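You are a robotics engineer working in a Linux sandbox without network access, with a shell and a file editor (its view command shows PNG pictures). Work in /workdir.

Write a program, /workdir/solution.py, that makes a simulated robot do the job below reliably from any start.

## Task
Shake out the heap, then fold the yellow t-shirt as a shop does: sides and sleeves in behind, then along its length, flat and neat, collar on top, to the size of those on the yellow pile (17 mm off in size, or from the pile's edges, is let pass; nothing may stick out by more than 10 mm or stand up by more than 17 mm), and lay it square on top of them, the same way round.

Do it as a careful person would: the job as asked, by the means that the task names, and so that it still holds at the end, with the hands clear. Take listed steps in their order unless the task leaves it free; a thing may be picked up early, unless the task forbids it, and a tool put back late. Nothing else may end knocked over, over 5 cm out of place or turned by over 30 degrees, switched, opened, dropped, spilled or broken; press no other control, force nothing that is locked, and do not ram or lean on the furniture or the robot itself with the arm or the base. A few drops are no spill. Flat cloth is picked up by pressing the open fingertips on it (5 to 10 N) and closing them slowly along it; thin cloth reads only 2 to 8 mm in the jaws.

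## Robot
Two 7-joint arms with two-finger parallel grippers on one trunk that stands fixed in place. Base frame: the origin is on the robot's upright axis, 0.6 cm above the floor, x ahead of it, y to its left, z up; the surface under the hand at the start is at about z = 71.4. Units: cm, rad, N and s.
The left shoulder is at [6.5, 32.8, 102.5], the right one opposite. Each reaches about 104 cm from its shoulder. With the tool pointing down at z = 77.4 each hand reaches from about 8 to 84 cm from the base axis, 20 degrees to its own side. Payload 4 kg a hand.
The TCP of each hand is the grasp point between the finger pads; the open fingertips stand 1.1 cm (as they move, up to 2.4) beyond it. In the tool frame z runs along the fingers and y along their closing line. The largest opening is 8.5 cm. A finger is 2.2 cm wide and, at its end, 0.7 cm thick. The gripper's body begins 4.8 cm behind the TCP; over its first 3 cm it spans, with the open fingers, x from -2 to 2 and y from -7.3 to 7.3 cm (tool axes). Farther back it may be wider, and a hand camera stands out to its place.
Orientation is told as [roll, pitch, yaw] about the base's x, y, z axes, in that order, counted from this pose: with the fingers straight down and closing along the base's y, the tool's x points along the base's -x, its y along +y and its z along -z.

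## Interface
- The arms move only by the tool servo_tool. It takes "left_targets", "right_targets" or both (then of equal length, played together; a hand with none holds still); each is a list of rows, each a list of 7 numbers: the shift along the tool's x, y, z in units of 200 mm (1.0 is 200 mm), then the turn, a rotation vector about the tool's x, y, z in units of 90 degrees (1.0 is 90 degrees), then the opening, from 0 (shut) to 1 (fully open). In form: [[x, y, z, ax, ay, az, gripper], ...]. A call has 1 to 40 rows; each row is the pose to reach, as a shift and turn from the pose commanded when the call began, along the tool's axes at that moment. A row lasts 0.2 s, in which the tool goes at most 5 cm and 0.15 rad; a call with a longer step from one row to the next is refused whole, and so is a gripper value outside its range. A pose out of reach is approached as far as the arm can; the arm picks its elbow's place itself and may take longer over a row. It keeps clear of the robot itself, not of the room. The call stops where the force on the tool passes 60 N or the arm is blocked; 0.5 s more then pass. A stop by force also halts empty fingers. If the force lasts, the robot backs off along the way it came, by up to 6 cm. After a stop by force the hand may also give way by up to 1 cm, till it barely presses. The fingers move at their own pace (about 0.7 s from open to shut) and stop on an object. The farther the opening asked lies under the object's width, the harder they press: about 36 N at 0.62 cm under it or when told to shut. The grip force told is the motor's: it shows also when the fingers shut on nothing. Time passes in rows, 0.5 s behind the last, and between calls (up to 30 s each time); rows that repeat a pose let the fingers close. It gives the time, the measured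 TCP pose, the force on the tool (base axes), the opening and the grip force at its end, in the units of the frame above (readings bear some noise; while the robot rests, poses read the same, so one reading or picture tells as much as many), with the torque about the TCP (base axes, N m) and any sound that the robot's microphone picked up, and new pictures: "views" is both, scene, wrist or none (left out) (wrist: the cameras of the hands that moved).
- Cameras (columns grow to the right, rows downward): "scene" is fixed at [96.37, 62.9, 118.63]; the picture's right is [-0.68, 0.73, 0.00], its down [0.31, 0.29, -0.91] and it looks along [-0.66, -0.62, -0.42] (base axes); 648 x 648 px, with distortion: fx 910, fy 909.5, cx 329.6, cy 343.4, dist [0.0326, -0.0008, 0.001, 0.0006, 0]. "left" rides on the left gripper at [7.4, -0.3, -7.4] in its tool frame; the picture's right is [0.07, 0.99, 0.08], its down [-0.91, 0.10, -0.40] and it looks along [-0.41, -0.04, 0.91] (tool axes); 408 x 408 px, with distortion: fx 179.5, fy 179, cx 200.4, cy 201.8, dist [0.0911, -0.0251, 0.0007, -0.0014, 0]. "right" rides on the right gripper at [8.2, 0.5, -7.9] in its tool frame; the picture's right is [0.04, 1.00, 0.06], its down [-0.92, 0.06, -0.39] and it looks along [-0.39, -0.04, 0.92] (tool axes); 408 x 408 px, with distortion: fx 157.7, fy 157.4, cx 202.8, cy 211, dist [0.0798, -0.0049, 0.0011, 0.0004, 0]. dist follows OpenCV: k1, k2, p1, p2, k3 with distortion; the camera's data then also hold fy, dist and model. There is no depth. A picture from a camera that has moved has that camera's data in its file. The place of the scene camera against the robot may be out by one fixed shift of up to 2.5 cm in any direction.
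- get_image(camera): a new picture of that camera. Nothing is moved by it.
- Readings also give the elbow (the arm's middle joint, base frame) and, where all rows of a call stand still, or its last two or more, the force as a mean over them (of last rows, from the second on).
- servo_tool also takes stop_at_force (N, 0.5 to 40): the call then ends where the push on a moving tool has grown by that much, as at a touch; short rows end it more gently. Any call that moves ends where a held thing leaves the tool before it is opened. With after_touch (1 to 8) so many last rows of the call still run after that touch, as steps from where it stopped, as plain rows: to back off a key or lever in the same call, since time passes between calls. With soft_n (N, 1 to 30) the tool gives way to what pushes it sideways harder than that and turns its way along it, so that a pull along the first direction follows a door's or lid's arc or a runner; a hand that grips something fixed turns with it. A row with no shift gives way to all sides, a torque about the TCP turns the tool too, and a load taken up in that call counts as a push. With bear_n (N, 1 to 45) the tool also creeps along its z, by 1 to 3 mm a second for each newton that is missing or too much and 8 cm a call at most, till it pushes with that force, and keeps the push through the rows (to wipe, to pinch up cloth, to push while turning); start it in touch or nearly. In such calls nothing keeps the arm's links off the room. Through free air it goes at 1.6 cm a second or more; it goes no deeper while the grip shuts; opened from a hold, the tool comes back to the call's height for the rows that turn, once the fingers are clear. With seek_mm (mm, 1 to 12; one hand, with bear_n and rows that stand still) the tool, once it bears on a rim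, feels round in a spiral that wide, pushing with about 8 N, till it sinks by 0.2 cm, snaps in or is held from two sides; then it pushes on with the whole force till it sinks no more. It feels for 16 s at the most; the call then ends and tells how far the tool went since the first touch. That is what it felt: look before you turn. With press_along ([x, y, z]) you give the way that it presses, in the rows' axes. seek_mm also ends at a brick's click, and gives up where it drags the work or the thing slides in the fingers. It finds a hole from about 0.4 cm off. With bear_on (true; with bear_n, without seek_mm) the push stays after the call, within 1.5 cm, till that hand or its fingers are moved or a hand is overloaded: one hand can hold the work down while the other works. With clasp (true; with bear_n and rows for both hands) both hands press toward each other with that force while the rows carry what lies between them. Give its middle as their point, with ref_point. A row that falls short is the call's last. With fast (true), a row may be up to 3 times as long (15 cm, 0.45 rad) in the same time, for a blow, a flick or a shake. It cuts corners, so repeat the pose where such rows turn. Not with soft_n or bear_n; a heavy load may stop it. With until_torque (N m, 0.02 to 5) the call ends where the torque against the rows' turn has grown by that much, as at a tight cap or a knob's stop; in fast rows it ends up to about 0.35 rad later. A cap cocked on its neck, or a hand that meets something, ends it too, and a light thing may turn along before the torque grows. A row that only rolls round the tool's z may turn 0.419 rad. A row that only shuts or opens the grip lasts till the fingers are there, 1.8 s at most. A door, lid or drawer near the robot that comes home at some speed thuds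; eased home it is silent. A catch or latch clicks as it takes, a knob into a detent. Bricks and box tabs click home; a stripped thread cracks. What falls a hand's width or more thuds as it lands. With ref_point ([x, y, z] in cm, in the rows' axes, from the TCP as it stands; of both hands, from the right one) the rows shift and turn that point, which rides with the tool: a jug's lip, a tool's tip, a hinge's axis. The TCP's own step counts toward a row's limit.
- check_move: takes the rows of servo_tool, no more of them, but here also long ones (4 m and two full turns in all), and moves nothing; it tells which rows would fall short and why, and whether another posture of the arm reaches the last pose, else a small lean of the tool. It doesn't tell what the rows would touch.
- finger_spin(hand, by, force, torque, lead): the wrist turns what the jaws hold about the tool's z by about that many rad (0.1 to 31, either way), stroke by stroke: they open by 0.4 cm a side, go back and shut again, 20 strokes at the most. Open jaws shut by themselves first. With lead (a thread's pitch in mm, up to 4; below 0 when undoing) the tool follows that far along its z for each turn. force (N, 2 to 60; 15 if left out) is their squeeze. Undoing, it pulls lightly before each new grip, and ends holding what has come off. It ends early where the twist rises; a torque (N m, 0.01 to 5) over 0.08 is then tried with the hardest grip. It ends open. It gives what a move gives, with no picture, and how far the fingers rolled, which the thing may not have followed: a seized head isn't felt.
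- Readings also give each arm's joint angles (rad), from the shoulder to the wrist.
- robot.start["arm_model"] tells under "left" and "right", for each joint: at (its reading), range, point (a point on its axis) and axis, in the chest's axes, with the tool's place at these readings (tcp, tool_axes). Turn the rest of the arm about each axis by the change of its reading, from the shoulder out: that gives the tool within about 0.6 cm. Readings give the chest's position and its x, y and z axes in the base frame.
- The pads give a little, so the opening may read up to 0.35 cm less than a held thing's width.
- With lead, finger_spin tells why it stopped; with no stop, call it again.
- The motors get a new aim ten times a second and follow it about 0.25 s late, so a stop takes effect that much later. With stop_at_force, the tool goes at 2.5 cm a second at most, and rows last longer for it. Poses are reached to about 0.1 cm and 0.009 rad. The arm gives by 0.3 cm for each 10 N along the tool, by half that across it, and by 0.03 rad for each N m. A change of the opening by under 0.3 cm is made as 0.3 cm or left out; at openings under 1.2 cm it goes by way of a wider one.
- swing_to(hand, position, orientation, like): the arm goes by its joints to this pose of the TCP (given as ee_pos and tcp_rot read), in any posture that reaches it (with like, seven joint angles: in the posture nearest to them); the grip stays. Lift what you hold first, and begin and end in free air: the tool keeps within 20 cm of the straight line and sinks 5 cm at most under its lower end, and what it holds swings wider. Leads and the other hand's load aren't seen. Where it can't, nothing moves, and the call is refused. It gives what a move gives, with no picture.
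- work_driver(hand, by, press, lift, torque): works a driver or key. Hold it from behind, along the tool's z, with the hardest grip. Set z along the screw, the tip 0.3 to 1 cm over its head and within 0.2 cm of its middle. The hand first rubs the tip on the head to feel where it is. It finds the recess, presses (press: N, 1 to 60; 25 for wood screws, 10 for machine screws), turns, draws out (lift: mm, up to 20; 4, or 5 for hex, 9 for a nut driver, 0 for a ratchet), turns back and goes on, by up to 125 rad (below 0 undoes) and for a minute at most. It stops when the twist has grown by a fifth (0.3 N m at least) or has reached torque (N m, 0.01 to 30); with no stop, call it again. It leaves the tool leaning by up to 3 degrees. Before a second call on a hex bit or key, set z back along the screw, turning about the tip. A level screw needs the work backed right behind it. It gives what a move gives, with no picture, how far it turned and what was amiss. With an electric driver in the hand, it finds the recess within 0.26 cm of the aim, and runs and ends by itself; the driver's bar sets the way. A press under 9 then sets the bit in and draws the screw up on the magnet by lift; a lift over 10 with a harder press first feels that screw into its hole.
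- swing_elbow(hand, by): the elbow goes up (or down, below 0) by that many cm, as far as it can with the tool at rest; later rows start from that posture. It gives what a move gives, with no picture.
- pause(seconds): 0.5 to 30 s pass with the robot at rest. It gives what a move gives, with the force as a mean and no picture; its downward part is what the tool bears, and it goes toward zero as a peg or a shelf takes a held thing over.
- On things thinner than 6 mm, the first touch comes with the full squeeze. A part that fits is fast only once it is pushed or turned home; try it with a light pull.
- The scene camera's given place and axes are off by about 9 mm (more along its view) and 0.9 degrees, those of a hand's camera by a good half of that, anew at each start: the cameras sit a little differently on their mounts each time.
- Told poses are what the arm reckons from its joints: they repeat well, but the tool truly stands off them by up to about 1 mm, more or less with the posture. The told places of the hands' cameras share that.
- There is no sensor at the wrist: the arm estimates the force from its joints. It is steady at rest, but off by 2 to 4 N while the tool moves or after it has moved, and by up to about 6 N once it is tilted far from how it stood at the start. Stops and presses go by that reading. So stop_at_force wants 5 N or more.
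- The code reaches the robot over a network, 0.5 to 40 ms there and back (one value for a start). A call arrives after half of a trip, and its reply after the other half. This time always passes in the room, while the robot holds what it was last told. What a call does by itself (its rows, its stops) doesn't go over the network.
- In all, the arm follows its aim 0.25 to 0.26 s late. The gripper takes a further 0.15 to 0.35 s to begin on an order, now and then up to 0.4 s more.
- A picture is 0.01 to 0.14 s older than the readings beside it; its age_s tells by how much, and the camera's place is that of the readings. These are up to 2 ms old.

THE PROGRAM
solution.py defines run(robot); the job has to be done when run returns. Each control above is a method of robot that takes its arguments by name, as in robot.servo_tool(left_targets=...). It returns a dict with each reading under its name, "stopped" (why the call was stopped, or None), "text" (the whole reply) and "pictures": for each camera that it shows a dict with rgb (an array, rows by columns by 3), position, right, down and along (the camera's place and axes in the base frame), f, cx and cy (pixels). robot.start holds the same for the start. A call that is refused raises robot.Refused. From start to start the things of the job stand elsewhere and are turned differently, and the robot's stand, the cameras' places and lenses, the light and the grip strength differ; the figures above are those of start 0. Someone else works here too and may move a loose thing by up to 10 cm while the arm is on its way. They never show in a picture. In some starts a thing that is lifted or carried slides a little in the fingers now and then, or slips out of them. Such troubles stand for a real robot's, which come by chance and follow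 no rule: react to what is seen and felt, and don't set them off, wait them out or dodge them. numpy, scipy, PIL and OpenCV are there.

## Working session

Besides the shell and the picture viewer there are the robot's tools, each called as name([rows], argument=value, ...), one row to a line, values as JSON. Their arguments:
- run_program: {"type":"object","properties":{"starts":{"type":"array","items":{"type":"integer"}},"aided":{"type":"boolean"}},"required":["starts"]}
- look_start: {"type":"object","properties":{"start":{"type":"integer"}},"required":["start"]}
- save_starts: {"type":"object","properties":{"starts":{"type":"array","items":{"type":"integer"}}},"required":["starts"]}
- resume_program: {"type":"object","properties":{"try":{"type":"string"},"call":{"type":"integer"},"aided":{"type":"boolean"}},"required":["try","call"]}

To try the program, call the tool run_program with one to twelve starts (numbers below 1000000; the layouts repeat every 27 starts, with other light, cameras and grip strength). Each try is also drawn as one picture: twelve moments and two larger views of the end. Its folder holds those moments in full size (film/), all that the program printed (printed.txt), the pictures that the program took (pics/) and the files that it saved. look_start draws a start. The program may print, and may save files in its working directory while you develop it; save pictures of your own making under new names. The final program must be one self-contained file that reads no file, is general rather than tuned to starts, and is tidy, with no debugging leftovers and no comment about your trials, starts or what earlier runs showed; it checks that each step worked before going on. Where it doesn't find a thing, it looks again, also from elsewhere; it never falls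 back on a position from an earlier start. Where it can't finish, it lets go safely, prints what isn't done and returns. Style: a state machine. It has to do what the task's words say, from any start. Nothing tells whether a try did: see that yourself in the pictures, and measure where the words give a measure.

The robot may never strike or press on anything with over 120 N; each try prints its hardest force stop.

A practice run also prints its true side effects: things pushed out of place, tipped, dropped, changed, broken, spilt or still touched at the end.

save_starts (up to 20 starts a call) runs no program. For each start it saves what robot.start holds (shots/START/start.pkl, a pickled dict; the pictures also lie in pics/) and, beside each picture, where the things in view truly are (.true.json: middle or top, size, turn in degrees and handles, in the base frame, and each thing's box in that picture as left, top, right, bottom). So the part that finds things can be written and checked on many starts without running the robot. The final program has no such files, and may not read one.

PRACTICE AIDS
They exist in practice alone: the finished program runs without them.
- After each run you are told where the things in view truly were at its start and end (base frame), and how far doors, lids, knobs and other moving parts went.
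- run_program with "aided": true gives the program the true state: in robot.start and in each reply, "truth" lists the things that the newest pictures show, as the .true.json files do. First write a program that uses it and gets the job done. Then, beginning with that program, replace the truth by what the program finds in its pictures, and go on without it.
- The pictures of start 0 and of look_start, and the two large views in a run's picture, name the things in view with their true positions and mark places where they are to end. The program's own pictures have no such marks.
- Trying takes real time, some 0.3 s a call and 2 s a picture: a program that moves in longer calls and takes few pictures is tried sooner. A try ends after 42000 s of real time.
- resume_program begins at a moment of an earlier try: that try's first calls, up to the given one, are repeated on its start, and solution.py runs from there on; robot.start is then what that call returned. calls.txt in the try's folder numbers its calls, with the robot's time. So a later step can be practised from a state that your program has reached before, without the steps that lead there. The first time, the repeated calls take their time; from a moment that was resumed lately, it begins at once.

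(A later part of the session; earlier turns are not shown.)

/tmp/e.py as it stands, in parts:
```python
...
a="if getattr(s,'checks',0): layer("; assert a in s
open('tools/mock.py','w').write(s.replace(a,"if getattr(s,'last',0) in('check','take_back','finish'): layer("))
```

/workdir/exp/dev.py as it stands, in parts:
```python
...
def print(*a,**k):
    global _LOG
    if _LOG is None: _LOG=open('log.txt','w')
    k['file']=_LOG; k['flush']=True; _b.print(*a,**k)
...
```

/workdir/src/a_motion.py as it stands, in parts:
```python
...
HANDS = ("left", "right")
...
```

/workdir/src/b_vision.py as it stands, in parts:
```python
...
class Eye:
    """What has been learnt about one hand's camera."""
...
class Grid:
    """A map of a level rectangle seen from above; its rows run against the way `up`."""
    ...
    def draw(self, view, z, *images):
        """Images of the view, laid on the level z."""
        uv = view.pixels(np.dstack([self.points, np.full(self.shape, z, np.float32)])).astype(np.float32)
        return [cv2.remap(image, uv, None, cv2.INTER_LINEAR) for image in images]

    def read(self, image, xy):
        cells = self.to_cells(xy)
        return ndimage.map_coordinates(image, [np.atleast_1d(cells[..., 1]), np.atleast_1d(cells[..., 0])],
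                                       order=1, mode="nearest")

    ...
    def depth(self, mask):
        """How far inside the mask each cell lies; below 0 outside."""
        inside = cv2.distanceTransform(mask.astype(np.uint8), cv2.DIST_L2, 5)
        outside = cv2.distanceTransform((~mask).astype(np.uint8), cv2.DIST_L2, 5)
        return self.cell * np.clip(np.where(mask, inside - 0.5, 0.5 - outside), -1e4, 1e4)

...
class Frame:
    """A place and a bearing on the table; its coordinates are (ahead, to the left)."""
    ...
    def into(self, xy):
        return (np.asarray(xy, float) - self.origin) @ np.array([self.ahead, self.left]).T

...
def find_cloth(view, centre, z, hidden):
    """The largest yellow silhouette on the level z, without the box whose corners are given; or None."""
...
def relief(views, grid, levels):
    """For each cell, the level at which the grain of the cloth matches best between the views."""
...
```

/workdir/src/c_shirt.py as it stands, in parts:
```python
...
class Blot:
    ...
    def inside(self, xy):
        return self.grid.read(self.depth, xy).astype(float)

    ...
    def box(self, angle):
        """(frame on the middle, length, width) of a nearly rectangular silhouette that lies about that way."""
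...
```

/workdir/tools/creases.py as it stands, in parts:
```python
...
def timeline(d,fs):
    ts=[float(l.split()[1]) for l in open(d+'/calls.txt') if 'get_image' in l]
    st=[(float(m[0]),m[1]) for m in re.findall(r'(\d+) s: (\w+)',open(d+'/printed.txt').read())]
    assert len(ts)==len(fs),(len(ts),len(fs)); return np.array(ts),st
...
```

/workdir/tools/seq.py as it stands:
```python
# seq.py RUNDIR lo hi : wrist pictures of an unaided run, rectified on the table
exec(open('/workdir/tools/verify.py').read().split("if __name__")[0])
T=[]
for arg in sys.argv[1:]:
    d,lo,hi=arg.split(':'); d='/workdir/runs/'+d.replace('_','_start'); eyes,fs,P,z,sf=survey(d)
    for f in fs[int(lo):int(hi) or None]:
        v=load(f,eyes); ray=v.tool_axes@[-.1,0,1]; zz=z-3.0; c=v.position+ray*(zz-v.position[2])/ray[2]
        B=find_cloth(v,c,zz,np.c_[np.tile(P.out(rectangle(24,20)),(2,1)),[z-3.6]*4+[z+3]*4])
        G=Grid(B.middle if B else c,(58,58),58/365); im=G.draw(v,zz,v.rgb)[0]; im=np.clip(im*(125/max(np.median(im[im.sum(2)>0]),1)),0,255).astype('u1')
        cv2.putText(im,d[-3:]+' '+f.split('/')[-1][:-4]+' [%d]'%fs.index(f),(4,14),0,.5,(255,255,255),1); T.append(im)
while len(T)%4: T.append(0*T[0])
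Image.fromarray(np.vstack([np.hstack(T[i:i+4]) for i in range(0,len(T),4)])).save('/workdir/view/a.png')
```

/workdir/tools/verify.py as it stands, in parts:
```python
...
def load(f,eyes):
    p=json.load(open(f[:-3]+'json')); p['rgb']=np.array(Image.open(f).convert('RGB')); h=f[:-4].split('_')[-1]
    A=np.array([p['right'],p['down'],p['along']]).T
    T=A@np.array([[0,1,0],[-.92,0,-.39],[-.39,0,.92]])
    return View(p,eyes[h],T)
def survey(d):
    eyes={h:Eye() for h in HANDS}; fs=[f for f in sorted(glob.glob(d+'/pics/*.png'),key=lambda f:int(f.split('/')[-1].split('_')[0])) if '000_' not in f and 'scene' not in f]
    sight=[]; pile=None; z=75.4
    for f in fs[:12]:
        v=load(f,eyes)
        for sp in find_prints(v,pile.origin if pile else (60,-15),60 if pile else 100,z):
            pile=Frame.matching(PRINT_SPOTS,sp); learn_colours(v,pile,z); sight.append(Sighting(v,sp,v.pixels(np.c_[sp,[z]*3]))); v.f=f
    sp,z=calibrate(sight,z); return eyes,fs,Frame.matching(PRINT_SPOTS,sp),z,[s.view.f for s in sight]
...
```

View /workdir/view/b.png

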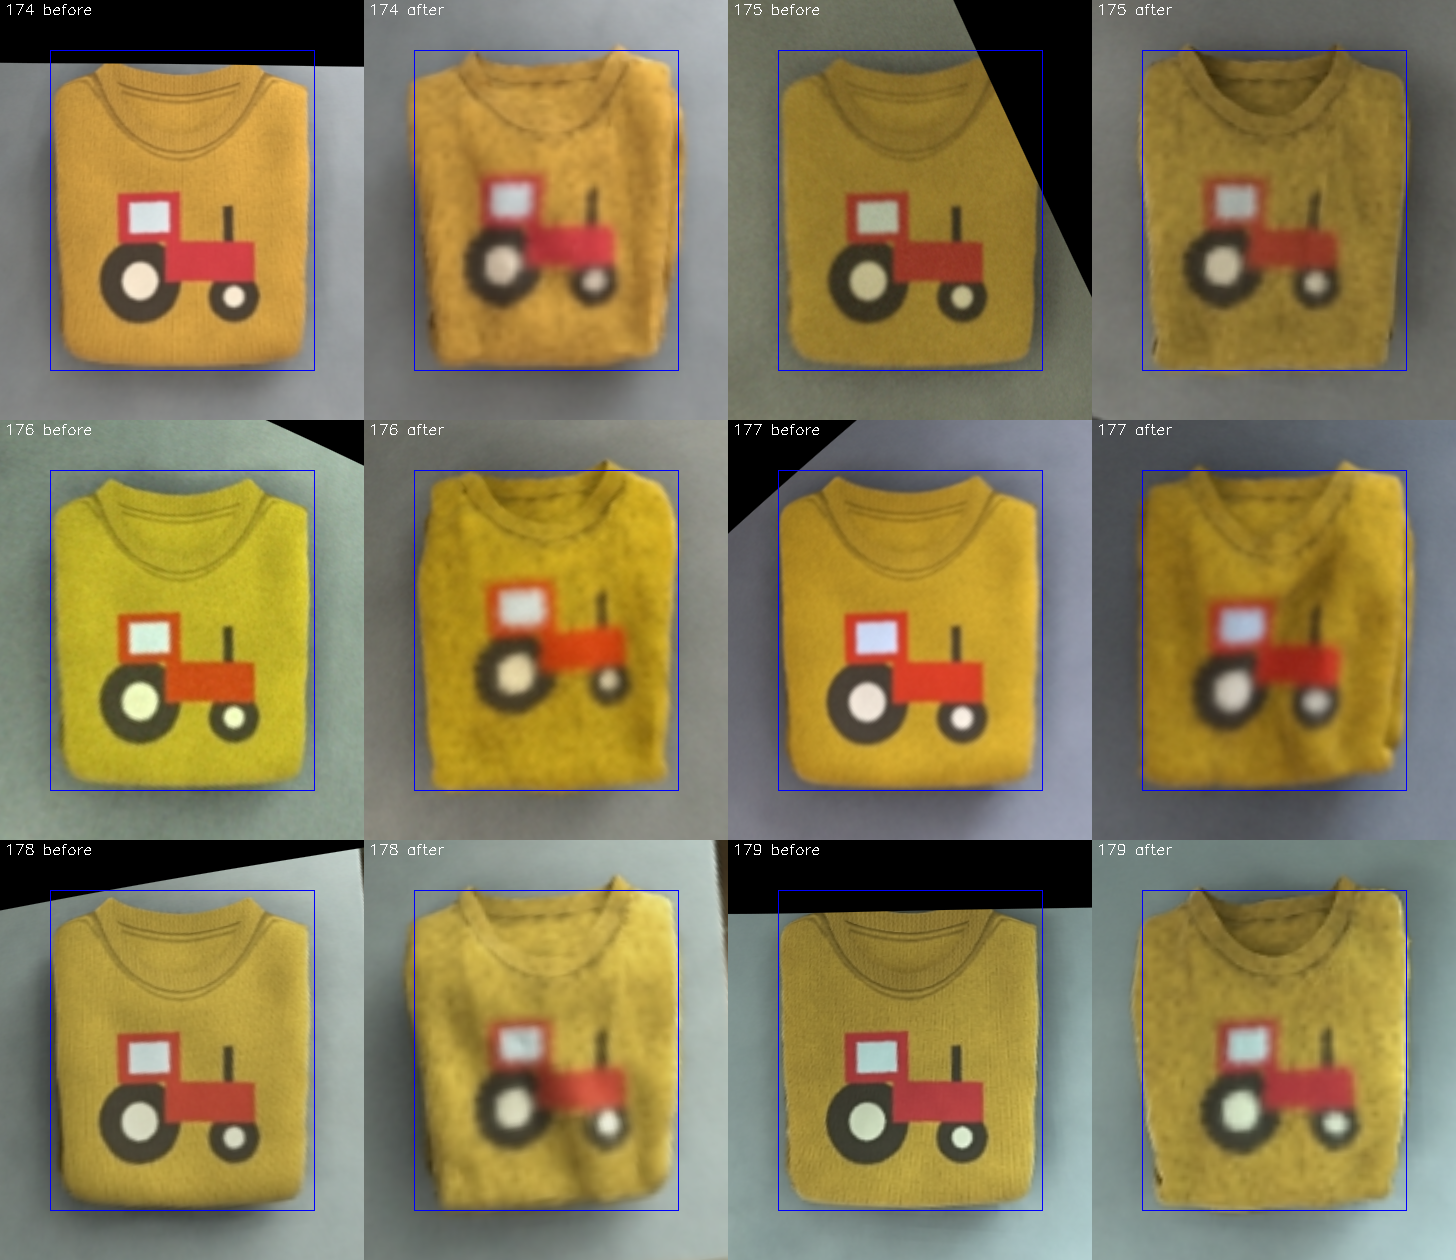

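View /workdir/view/a.png

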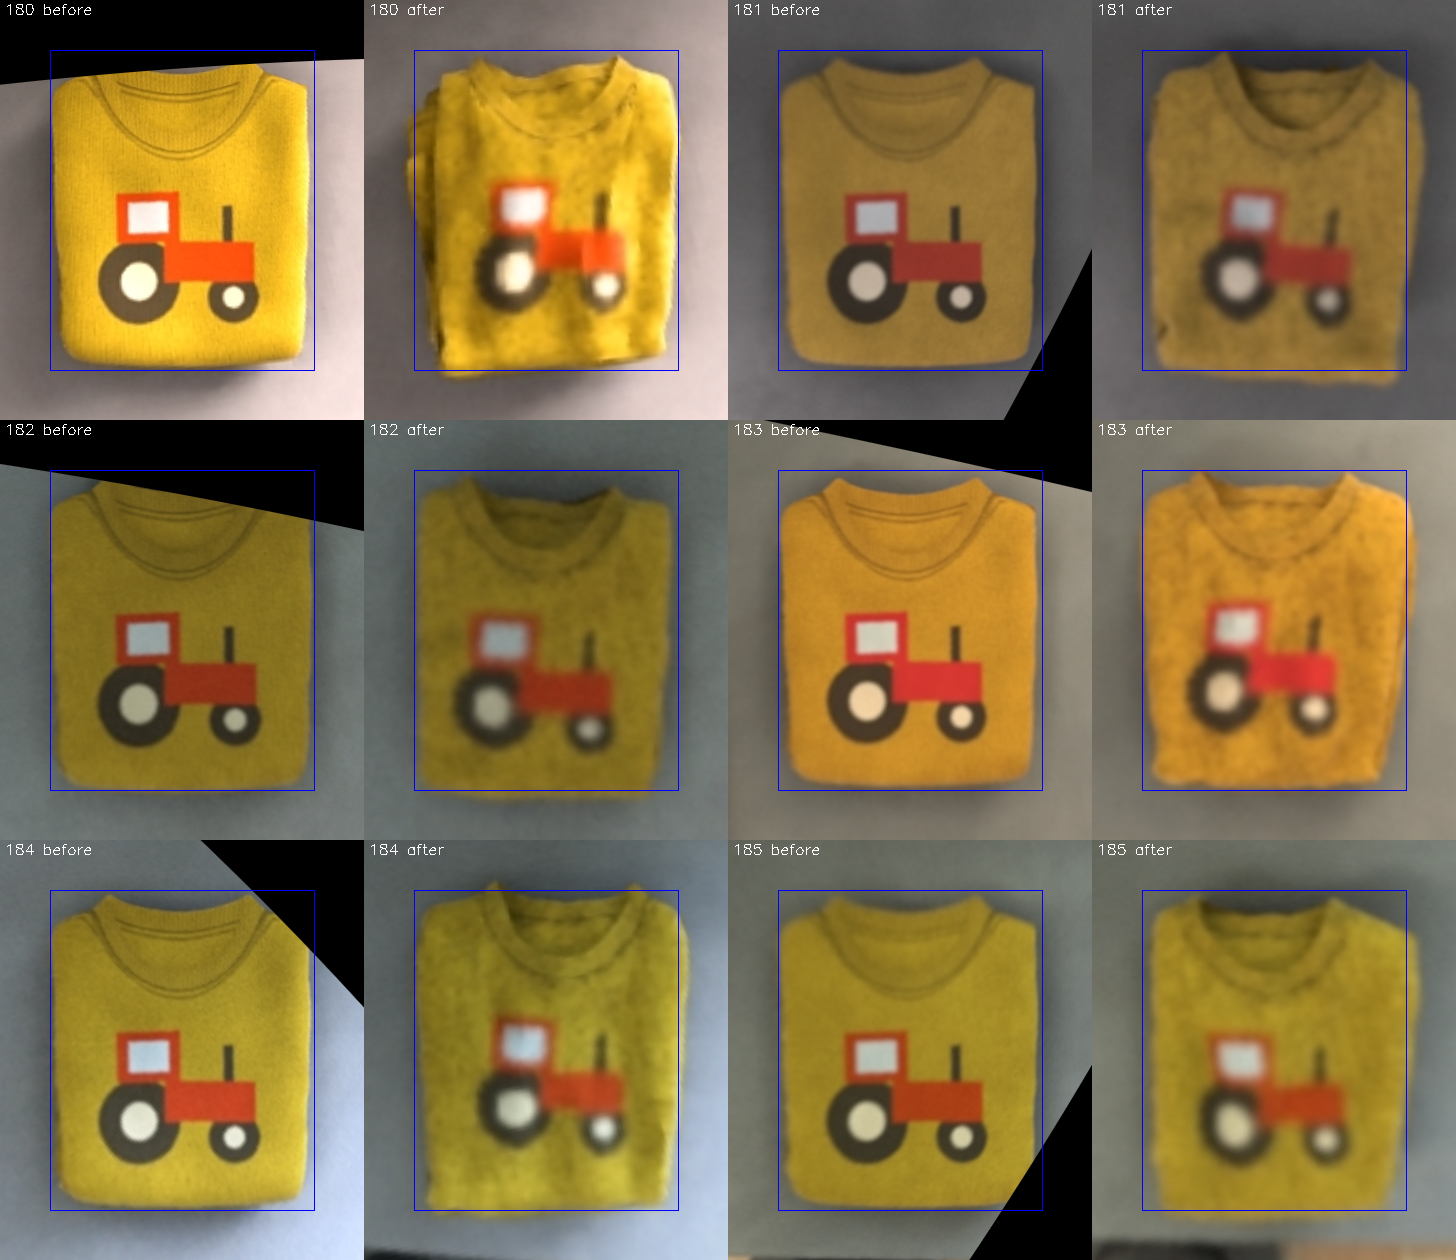

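```bash
cd /workdir && python3 tools/seq.py 030_180:-8:0 030_174:-8:0 && cp view/a.png view/b.png && python3 tools/lens.py runs/030_*
```

```text
174 344 dur 27.0 strip 42.9 x 15.9 fold at 20.8 end 42.6 packet 21.9 x 16.4 turn 0.9 ex 0.8 front 13.6 med 12.7 rear -9.1 fill 0.941
174 698 dur 20.0 strip 43.4 x 16.3 fold at 21.1 end 42.5 packet 21.4 x 16.3 turn -0.2 ex 0.7 front 12.6 med 11.7 rear -10.1 fill 0.944
174 1012 dur 23.0 strip 42.9 x 17.0 fold at 20.9 end 42.2 packet 21.3 x 17.3 turn -1.2 ex 0.5 front 13.5 med 12.5 rear -9.0 fill 0.944
174 1402 dur 35.0 strip 43.0 x 16.5 fold at 20.4 end 41.9 packet 21.6 x 17.1 turn 0.6 ex 0.4 front 13.6 med 12.6 rear -8.9 fill 0.943
175 469 dur 21.0 strip 42.5 x 16.7 fold at 20.8 end 42.0 packet 21.2 x 17.2 turn 0.2 ex 0.4 front 14.0 med 13.1 rear -9.1 fill 0.969
176 669 dur 25.0 strip 43.0 x 17.0 fold at 22.3 end 43.5 packet 21.7 x 17.0 turn 2.7 ex 0.4 front 13.0 med 12.1 rear -10.3 fill 0.931
177 430 dur 35.0 strip 43.5 x 17.7 fold at 20.9 end 43.0 packet 22.2 x 18.2 turn 0.8 ex 0.9 front 14.2 med 13.2 rear -8.8 fill 0.943
178 342 dur 31.0 strip 44.1 x 17.0 fold at 21.0 end 42.8 packet 22.0 x 17.7 turn 1.3 ex 0.2 front 14.7 med 13.5 rear -8.9 fill 0.945
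179 300 dur 25.0 strip 43.1 x 17.1 fold at 21.1 end 42.8 packet 21.6 x 17.7 turn -3.4 ex 0.4 front 14.8 med 13.4 rear -8.8 fill 0.955
180 441 dur 25.0 strip 42.7 x 16.3 fold at 20.4 end 41.8 packet 21.8 x 16.8 turn 2.3 ex 0.7 front 13.5 med 13.0 rear -9.3 fill 0.944
181 530 dur 23.0 strip 43.3 x 16.9 fold at 20.9 end 42.2 packet 21.4 x 17.3 turn 0.1 ex 0.7 front 14.4 med 13.4 rear -8.9 fill 0.956
182 669 dur 26.0 strip 44.0 x 16.5 fold at 22.1 end 43.4 packet 21.3 x 16.9 turn -1.5 ex 0.4 front 14.6 med 13.2 rear -8.0 fill 0.969
183 247 dur 25.0 strip 43.1 x 16.7 fold at 21.3 end 43.1 packet 21.7 x 17.4 turn -1.5 ex 0.4 front 14.0 med 12.9 rear -8.4 fill 0.943
184 377 dur 34.0 strip 44.0 x 17.3 fold at 21.2 end 43.5 packet 22.2 x 17.7 turn 0.4 ex 0.3 front 14.5 med 13.4 rear -9.2 fill 0.958
185 592 dur 20.0 strip 43.2 x 16.9 fold at 21.3 end 42.6 packet 21.4 x 17.4 turn 0.7 ex 0.6 front 14.4 med 13.6 rear -8.3 fill 0.951
```

View /workdir/view/b.png

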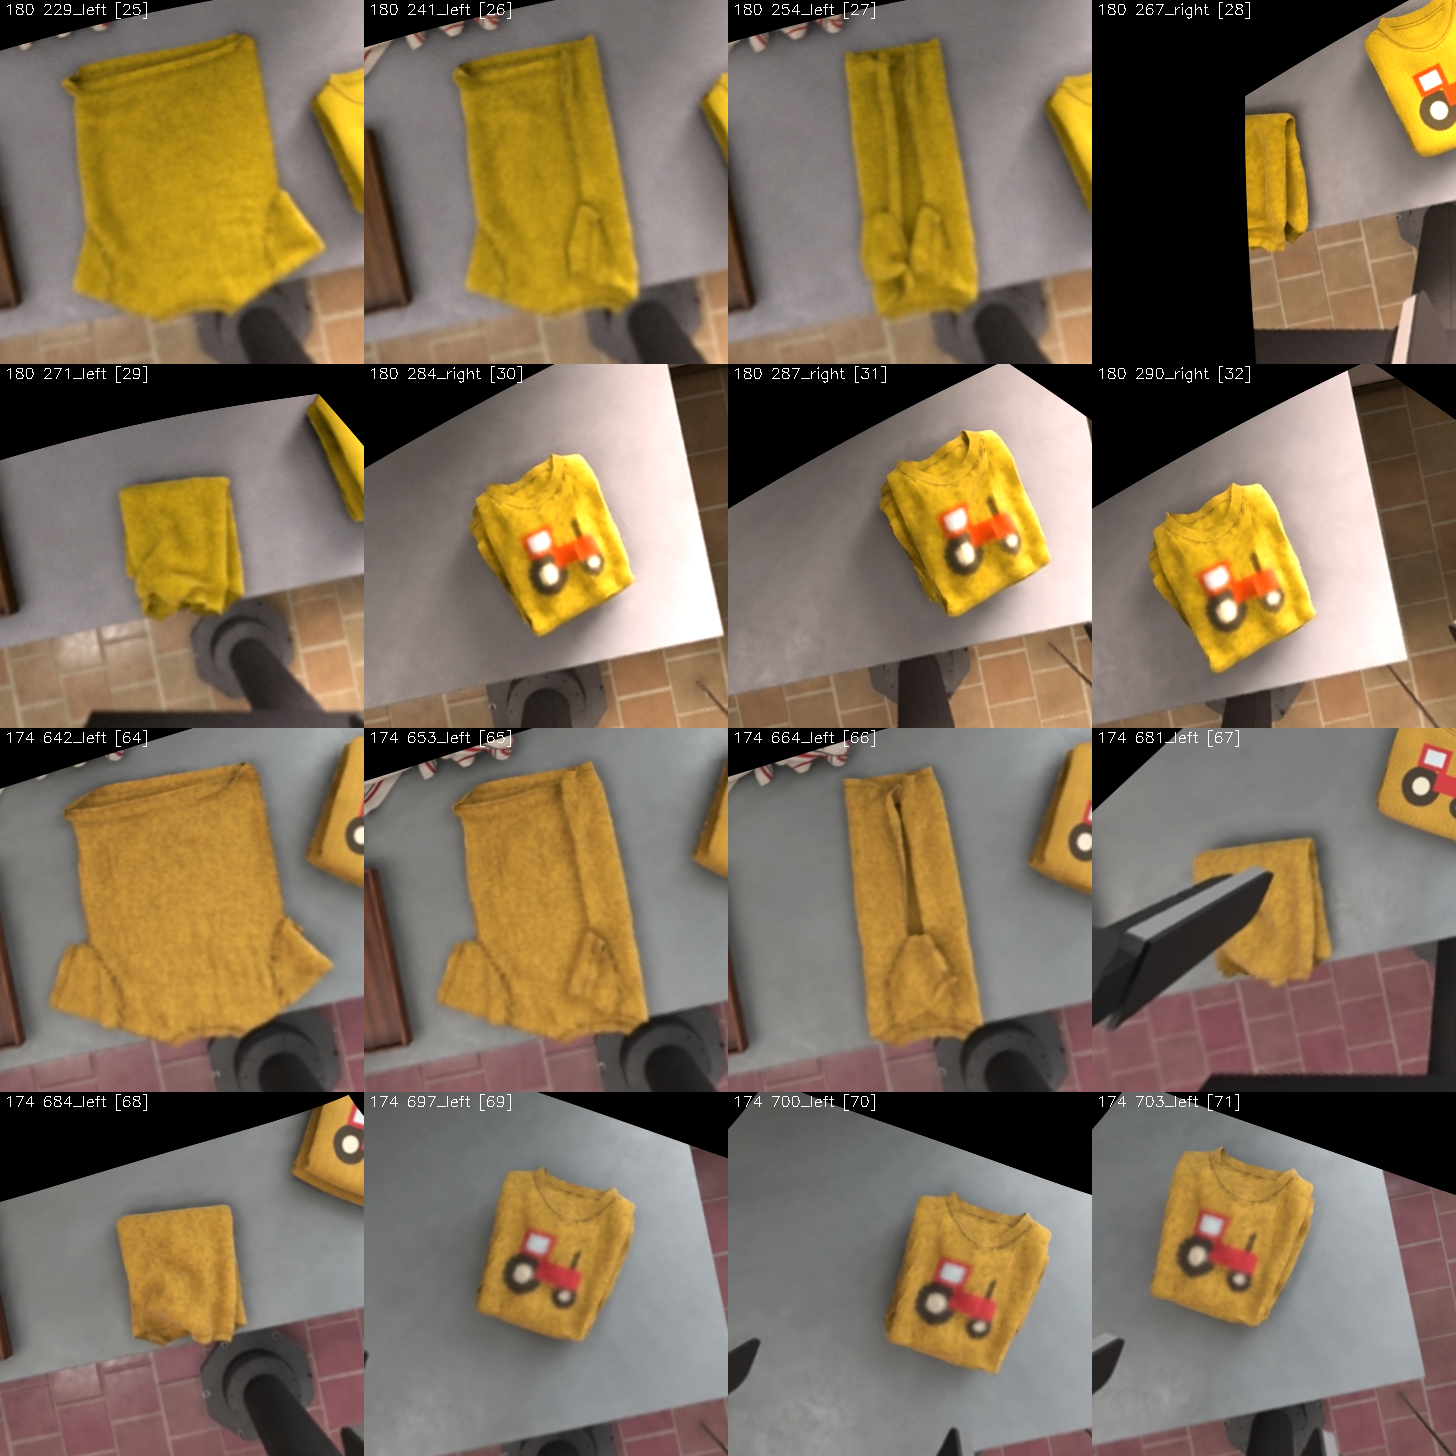

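View /workdir/view/a.png

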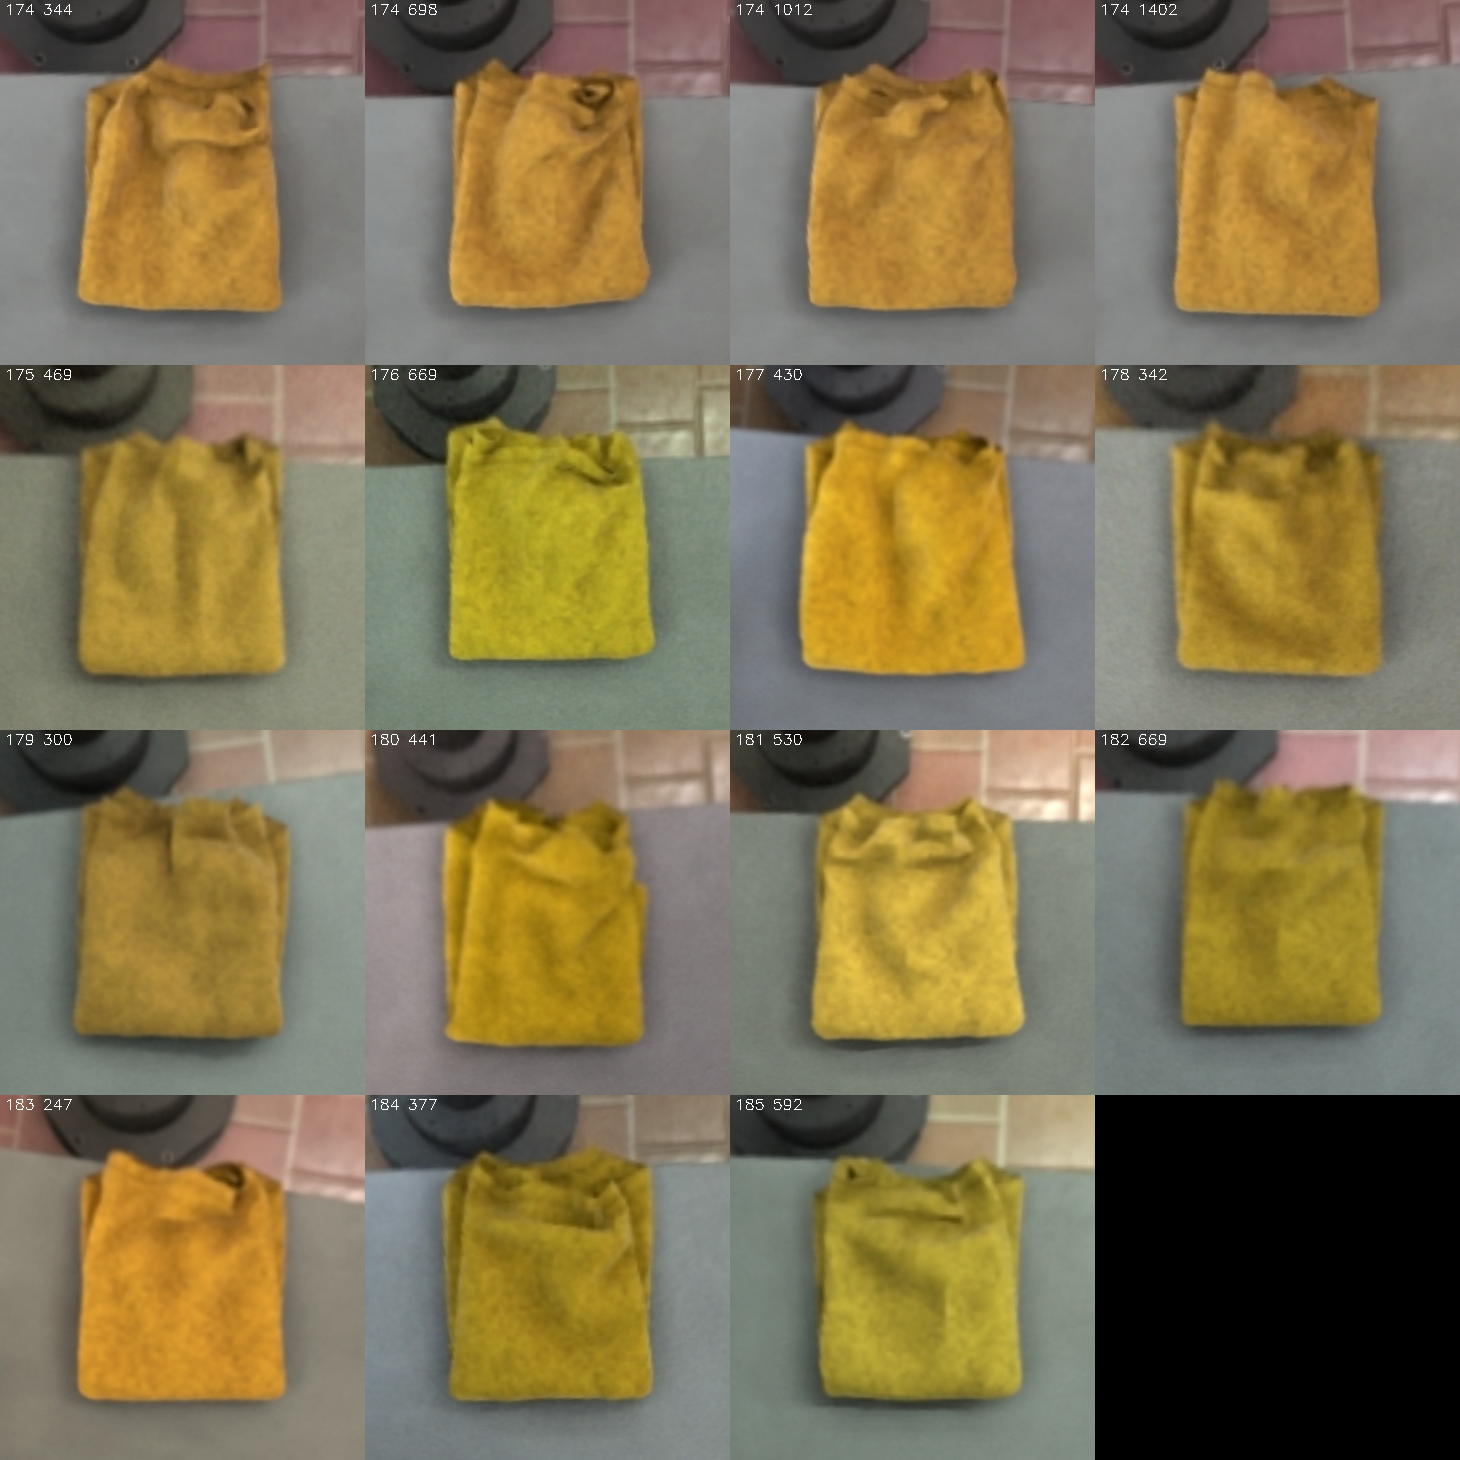

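```bash
cd /workdir && cat > tools/cachefin.py <<'E'
exec(open('/workdir/tools/creases.py').read().rsplit("if __name__",1)[0])
import pickle,os
os.makedirs('/tmp/fin',exist_ok=True)
for d in sys.argv[1:]:
    eyes,fs,P,z,sf=survey(d); ts,st=timeline(d,fs)
    for t,s in st:
        if s=='check':
            i=np.searchsorted(ts,t+.6)
            pickle.dump(dict(fs=[os.path.abspath(f) for f in fs[i:i+3]],eyes={h:vars(e) for h,e in eyes.items()},P=(P.origin,P.angle),z=z),open('/tmp/fin/%s_%04d.pkl'%(d[-3:],t),'wb'))
E
python3 tools/cachefin.py runs/029_* runs/030_*; cat > tools/fin.py <<'E'
exec(open('/workdir/tools/verify.py').read().split("if __name__")[0])
import pickle
from scipy import ndimage
def fins(pats):
    for f in sorted(sum((glob.glob('/tmp/fin/%s*'%p) for p in pats),[])):
        D=pickle.load(open(f,'rb')); eyes={h:Eye() for h in HANDS}
        for h in HANDS: vars(eyes[h]).update(D['eyes'][h])
        yield f[9:-4],[load(x,eyes) for x in D['fs']],Frame(*D['P']),D['z']
def sheet(T,n=4):
    while len(T)%n: T.append(0*T[0])
    Image.fromarray(np.vstack([np.hstack(T[i:i+n]) for i in range(0,len(T),n)])).save('/workdir/view/a.png')
E
cat > /tmp/h.py <<'E'
exec(open('/workdir/tools/fin.py').read())
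T=[]
for n,V,P,z in fins(sys.argv[1:]):
    G=Grid(P.origin,(26,24),.25,P.angle); B=find_cloth(V[0],P.origin,z+2,None)
    H=relief(V,G,z+np.arange(-1,6,.1))-z; m=B.inside(G.points)>0
    im=cv2.applyColorMap(np.clip((H-0)/5*255,0,255).astype('u1'),cv2.COLORMAP_TURBO)[...,::-1]*m[...,None]
    im=cv2.resize(im,(240,260),interpolation=0); cv2.putText(im,n,(4,14),0,.5,(255,255,255),1)
    G=Grid(P.origin,(26.01,24.01),.1,P.angle); T+=[G.draw(V[0],z+2,V[0].rgb)[0],im]
sheet(T,6)
E
python3 /tmp/h.py 162 163 167 174 176 177 178 180 183
```

```text
(no output)
```

View /workdir/view/a.png

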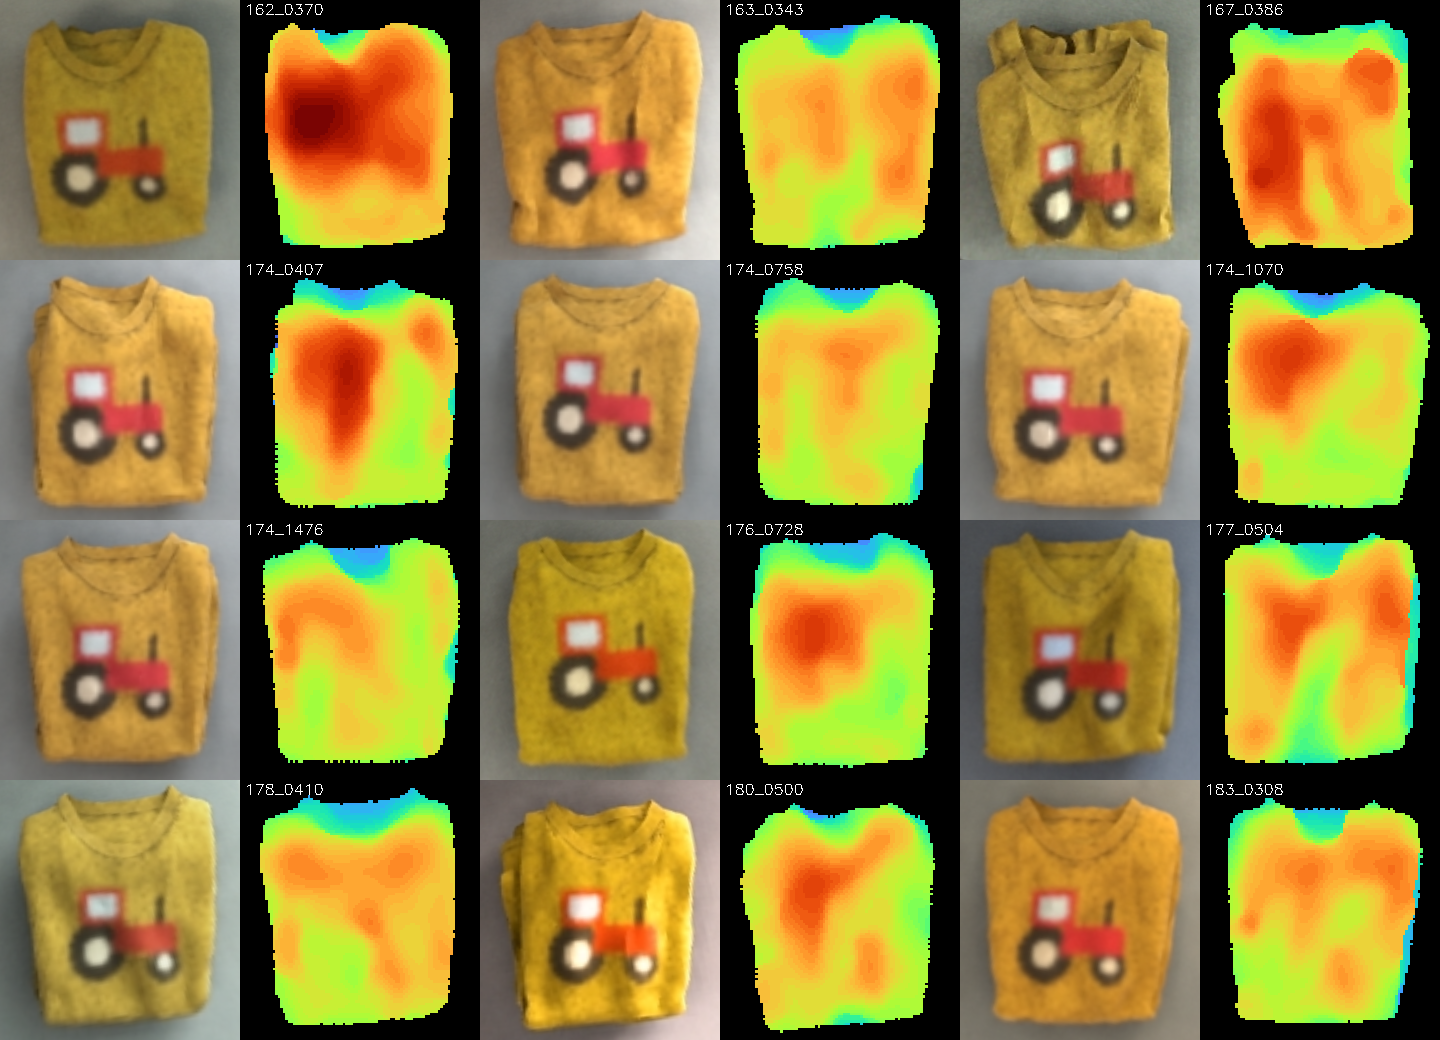

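```bash
cd /workdir && cat > /tmp/h.py <<'E'
exec(open('/workdir/tools/fin.py').read())
T=[]
def furrows(views,grid,z):
    out=[]
    for v in views:
        sh=grid.draw(v,z,v.logs[...,1])[0]
        closed=cv2.morphologyEx(sh,cv2.MORPH_CLOSE,np.ones((1,int(1.3/grid.cell)|1)))
        out.append(cv2.blur(cv2.dilate(closed-sh,np.ones((1,3))),(1,int(3/grid.cell))))
    return np.array(out)
for n,V,P,z in fins(sys.argv[1:]):
    B=find_cloth(V[0],P.origin,z+2,None); t,*size=B.box(P.angle)
    G=Grid(t.origin,(26.01,24.01),.1,t.angle); F=furrows(V,G,z+2.8); x,y=np.moveaxis(t.into(G.points),-1,0); d=B.inside(G.points)
    ink=B.grid.read(B.grid.depth(B.inked),G.points)
    o=[]
    for lo,hi in((.6,1.2),(1.2,3)):
        m=(d>lo)&(d<hi)&(abs(y)>6.2)&(x>-6)&(x<7)&(ink<-1.2)
        o+=[np.array([f[m].max() for f in F]).round(2),'%.2f'%F.mean(0)[m].max()]
    print(n,*o)
    im=np.clip(F.mean(0)*900,0,255).astype('u1')[...,None]*np.ones(3,'u1'); im[m,2]=np.maximum(im[m,2],70); cv2.putText(im,n,(4,14),0,.5,(255,255,255),1)
    if n[:3] in '162 163 165 166 173 174 177 178 180': T+=[G.draw(V[0],z+2.8,V[0].rgb)[0],im]
sheet(T,6)
E
python3 /tmp/h.py 1
```

```text
162_0370 [0.03 0.03 0.06] 0.03 [0.04 0.06 0.06] 0.04
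163_0343 [0.08 0.05 0.05] 0.05 [0.11 0.13 0.14] 0.12
164_0364 [0.01 0.04 0.02] 0.02 [0.05 0.07 0.08] 0.06
165_0457 [0.09 0.08 0.1 ] 0.09 [0.1  0.09 0.12] 0.10
166_0442 [0.05 0.11 0.04] 0.06 [0.13 0.13 0.12] 0.12
166_0821 [0.07 0.09 0.1 ] 0.08 [0.08 0.1  0.1 ] 0.08
167_0386 [0.08 0.09 0.08] 0.08 [0.09 0.17 0.14] 0.08
168_1247 [0.02 0.02 0.03] 0.02 [0.04 0.05 0.06] 0.05
169_0431 [0.06 0.05 0.07] 0.06 [0.08 0.07 0.08] 0.08
170_0309 [0.02 0.01 0.03] 0.02 [0.06 0.05 0.06] 0.06
170_0651 [0.02 0.02 0.03] 0.02 [0.06 0.06 0.07] 0.06
171_0306 [0.04 0.06 0.06] 0.05 [0.06 0.06 0.07] 0.06
172_0369 [0.03 0.05 0.03] 0.04 [0.05 0.08 0.09] 0.07
173_0600 [0.01 0.05 0.02] 0.02 [0.08 0.06 0.09] 0.07
174_0407 [0.13 0.13 0.14] 0.13 [0.1  0.13 0.13] 0.11
174_0758 [0.03 0.03 0.04] 0.03 [0.1  0.11 0.1 ] 0.10
174_1070 [0.2  0.15 0.24] 0.19 [0.03 0.05 0.04] 0.03
174_1476 [0.16 0.12 0.24] 0.17 [0.11 0.11 0.13] 0.12
175_0522 [0.02 0.03 0.04] 0.03 [0.07 0.09 0.09] 0.08
176_0728 [0.01 0.02 0.03] 0.01 [0.07 0.07 0.07] 0.07
177_0504 [0.08 0.04 0.2 ] 0.09 [0.04 0.05 0.05] 0.04
178_0410 [0.03 0.03 0.02] 0.03 [0.05 0.05 0.06] 0.05
179_0357 [0.03 0.04 0.05] 0.03 [0.05 0.06 0.07] 0.05
180_0500 [0.37 0.29 0.37] 0.30 [0.41 0.46 0.36] 0.40
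181_0585 [0.01 0.02 0.02] 0.01 [0.04 0.05 0.04] 0.04
182_0728 [0.02 0.03 0.03] 0.02 [0.04 0.06 0.05] 0.03
183_0308 [0.07 0.01 0.11] 0.06 [0.06 0.07 0.08] 0.07
184_0443 [0.01 0.02 0.02] 0.01 [0.05 0.06 0.07] 0.06
185_0644 [0.01 0.02 0.02] 0.01 [0.03 0.04 0.05] 0.03
```

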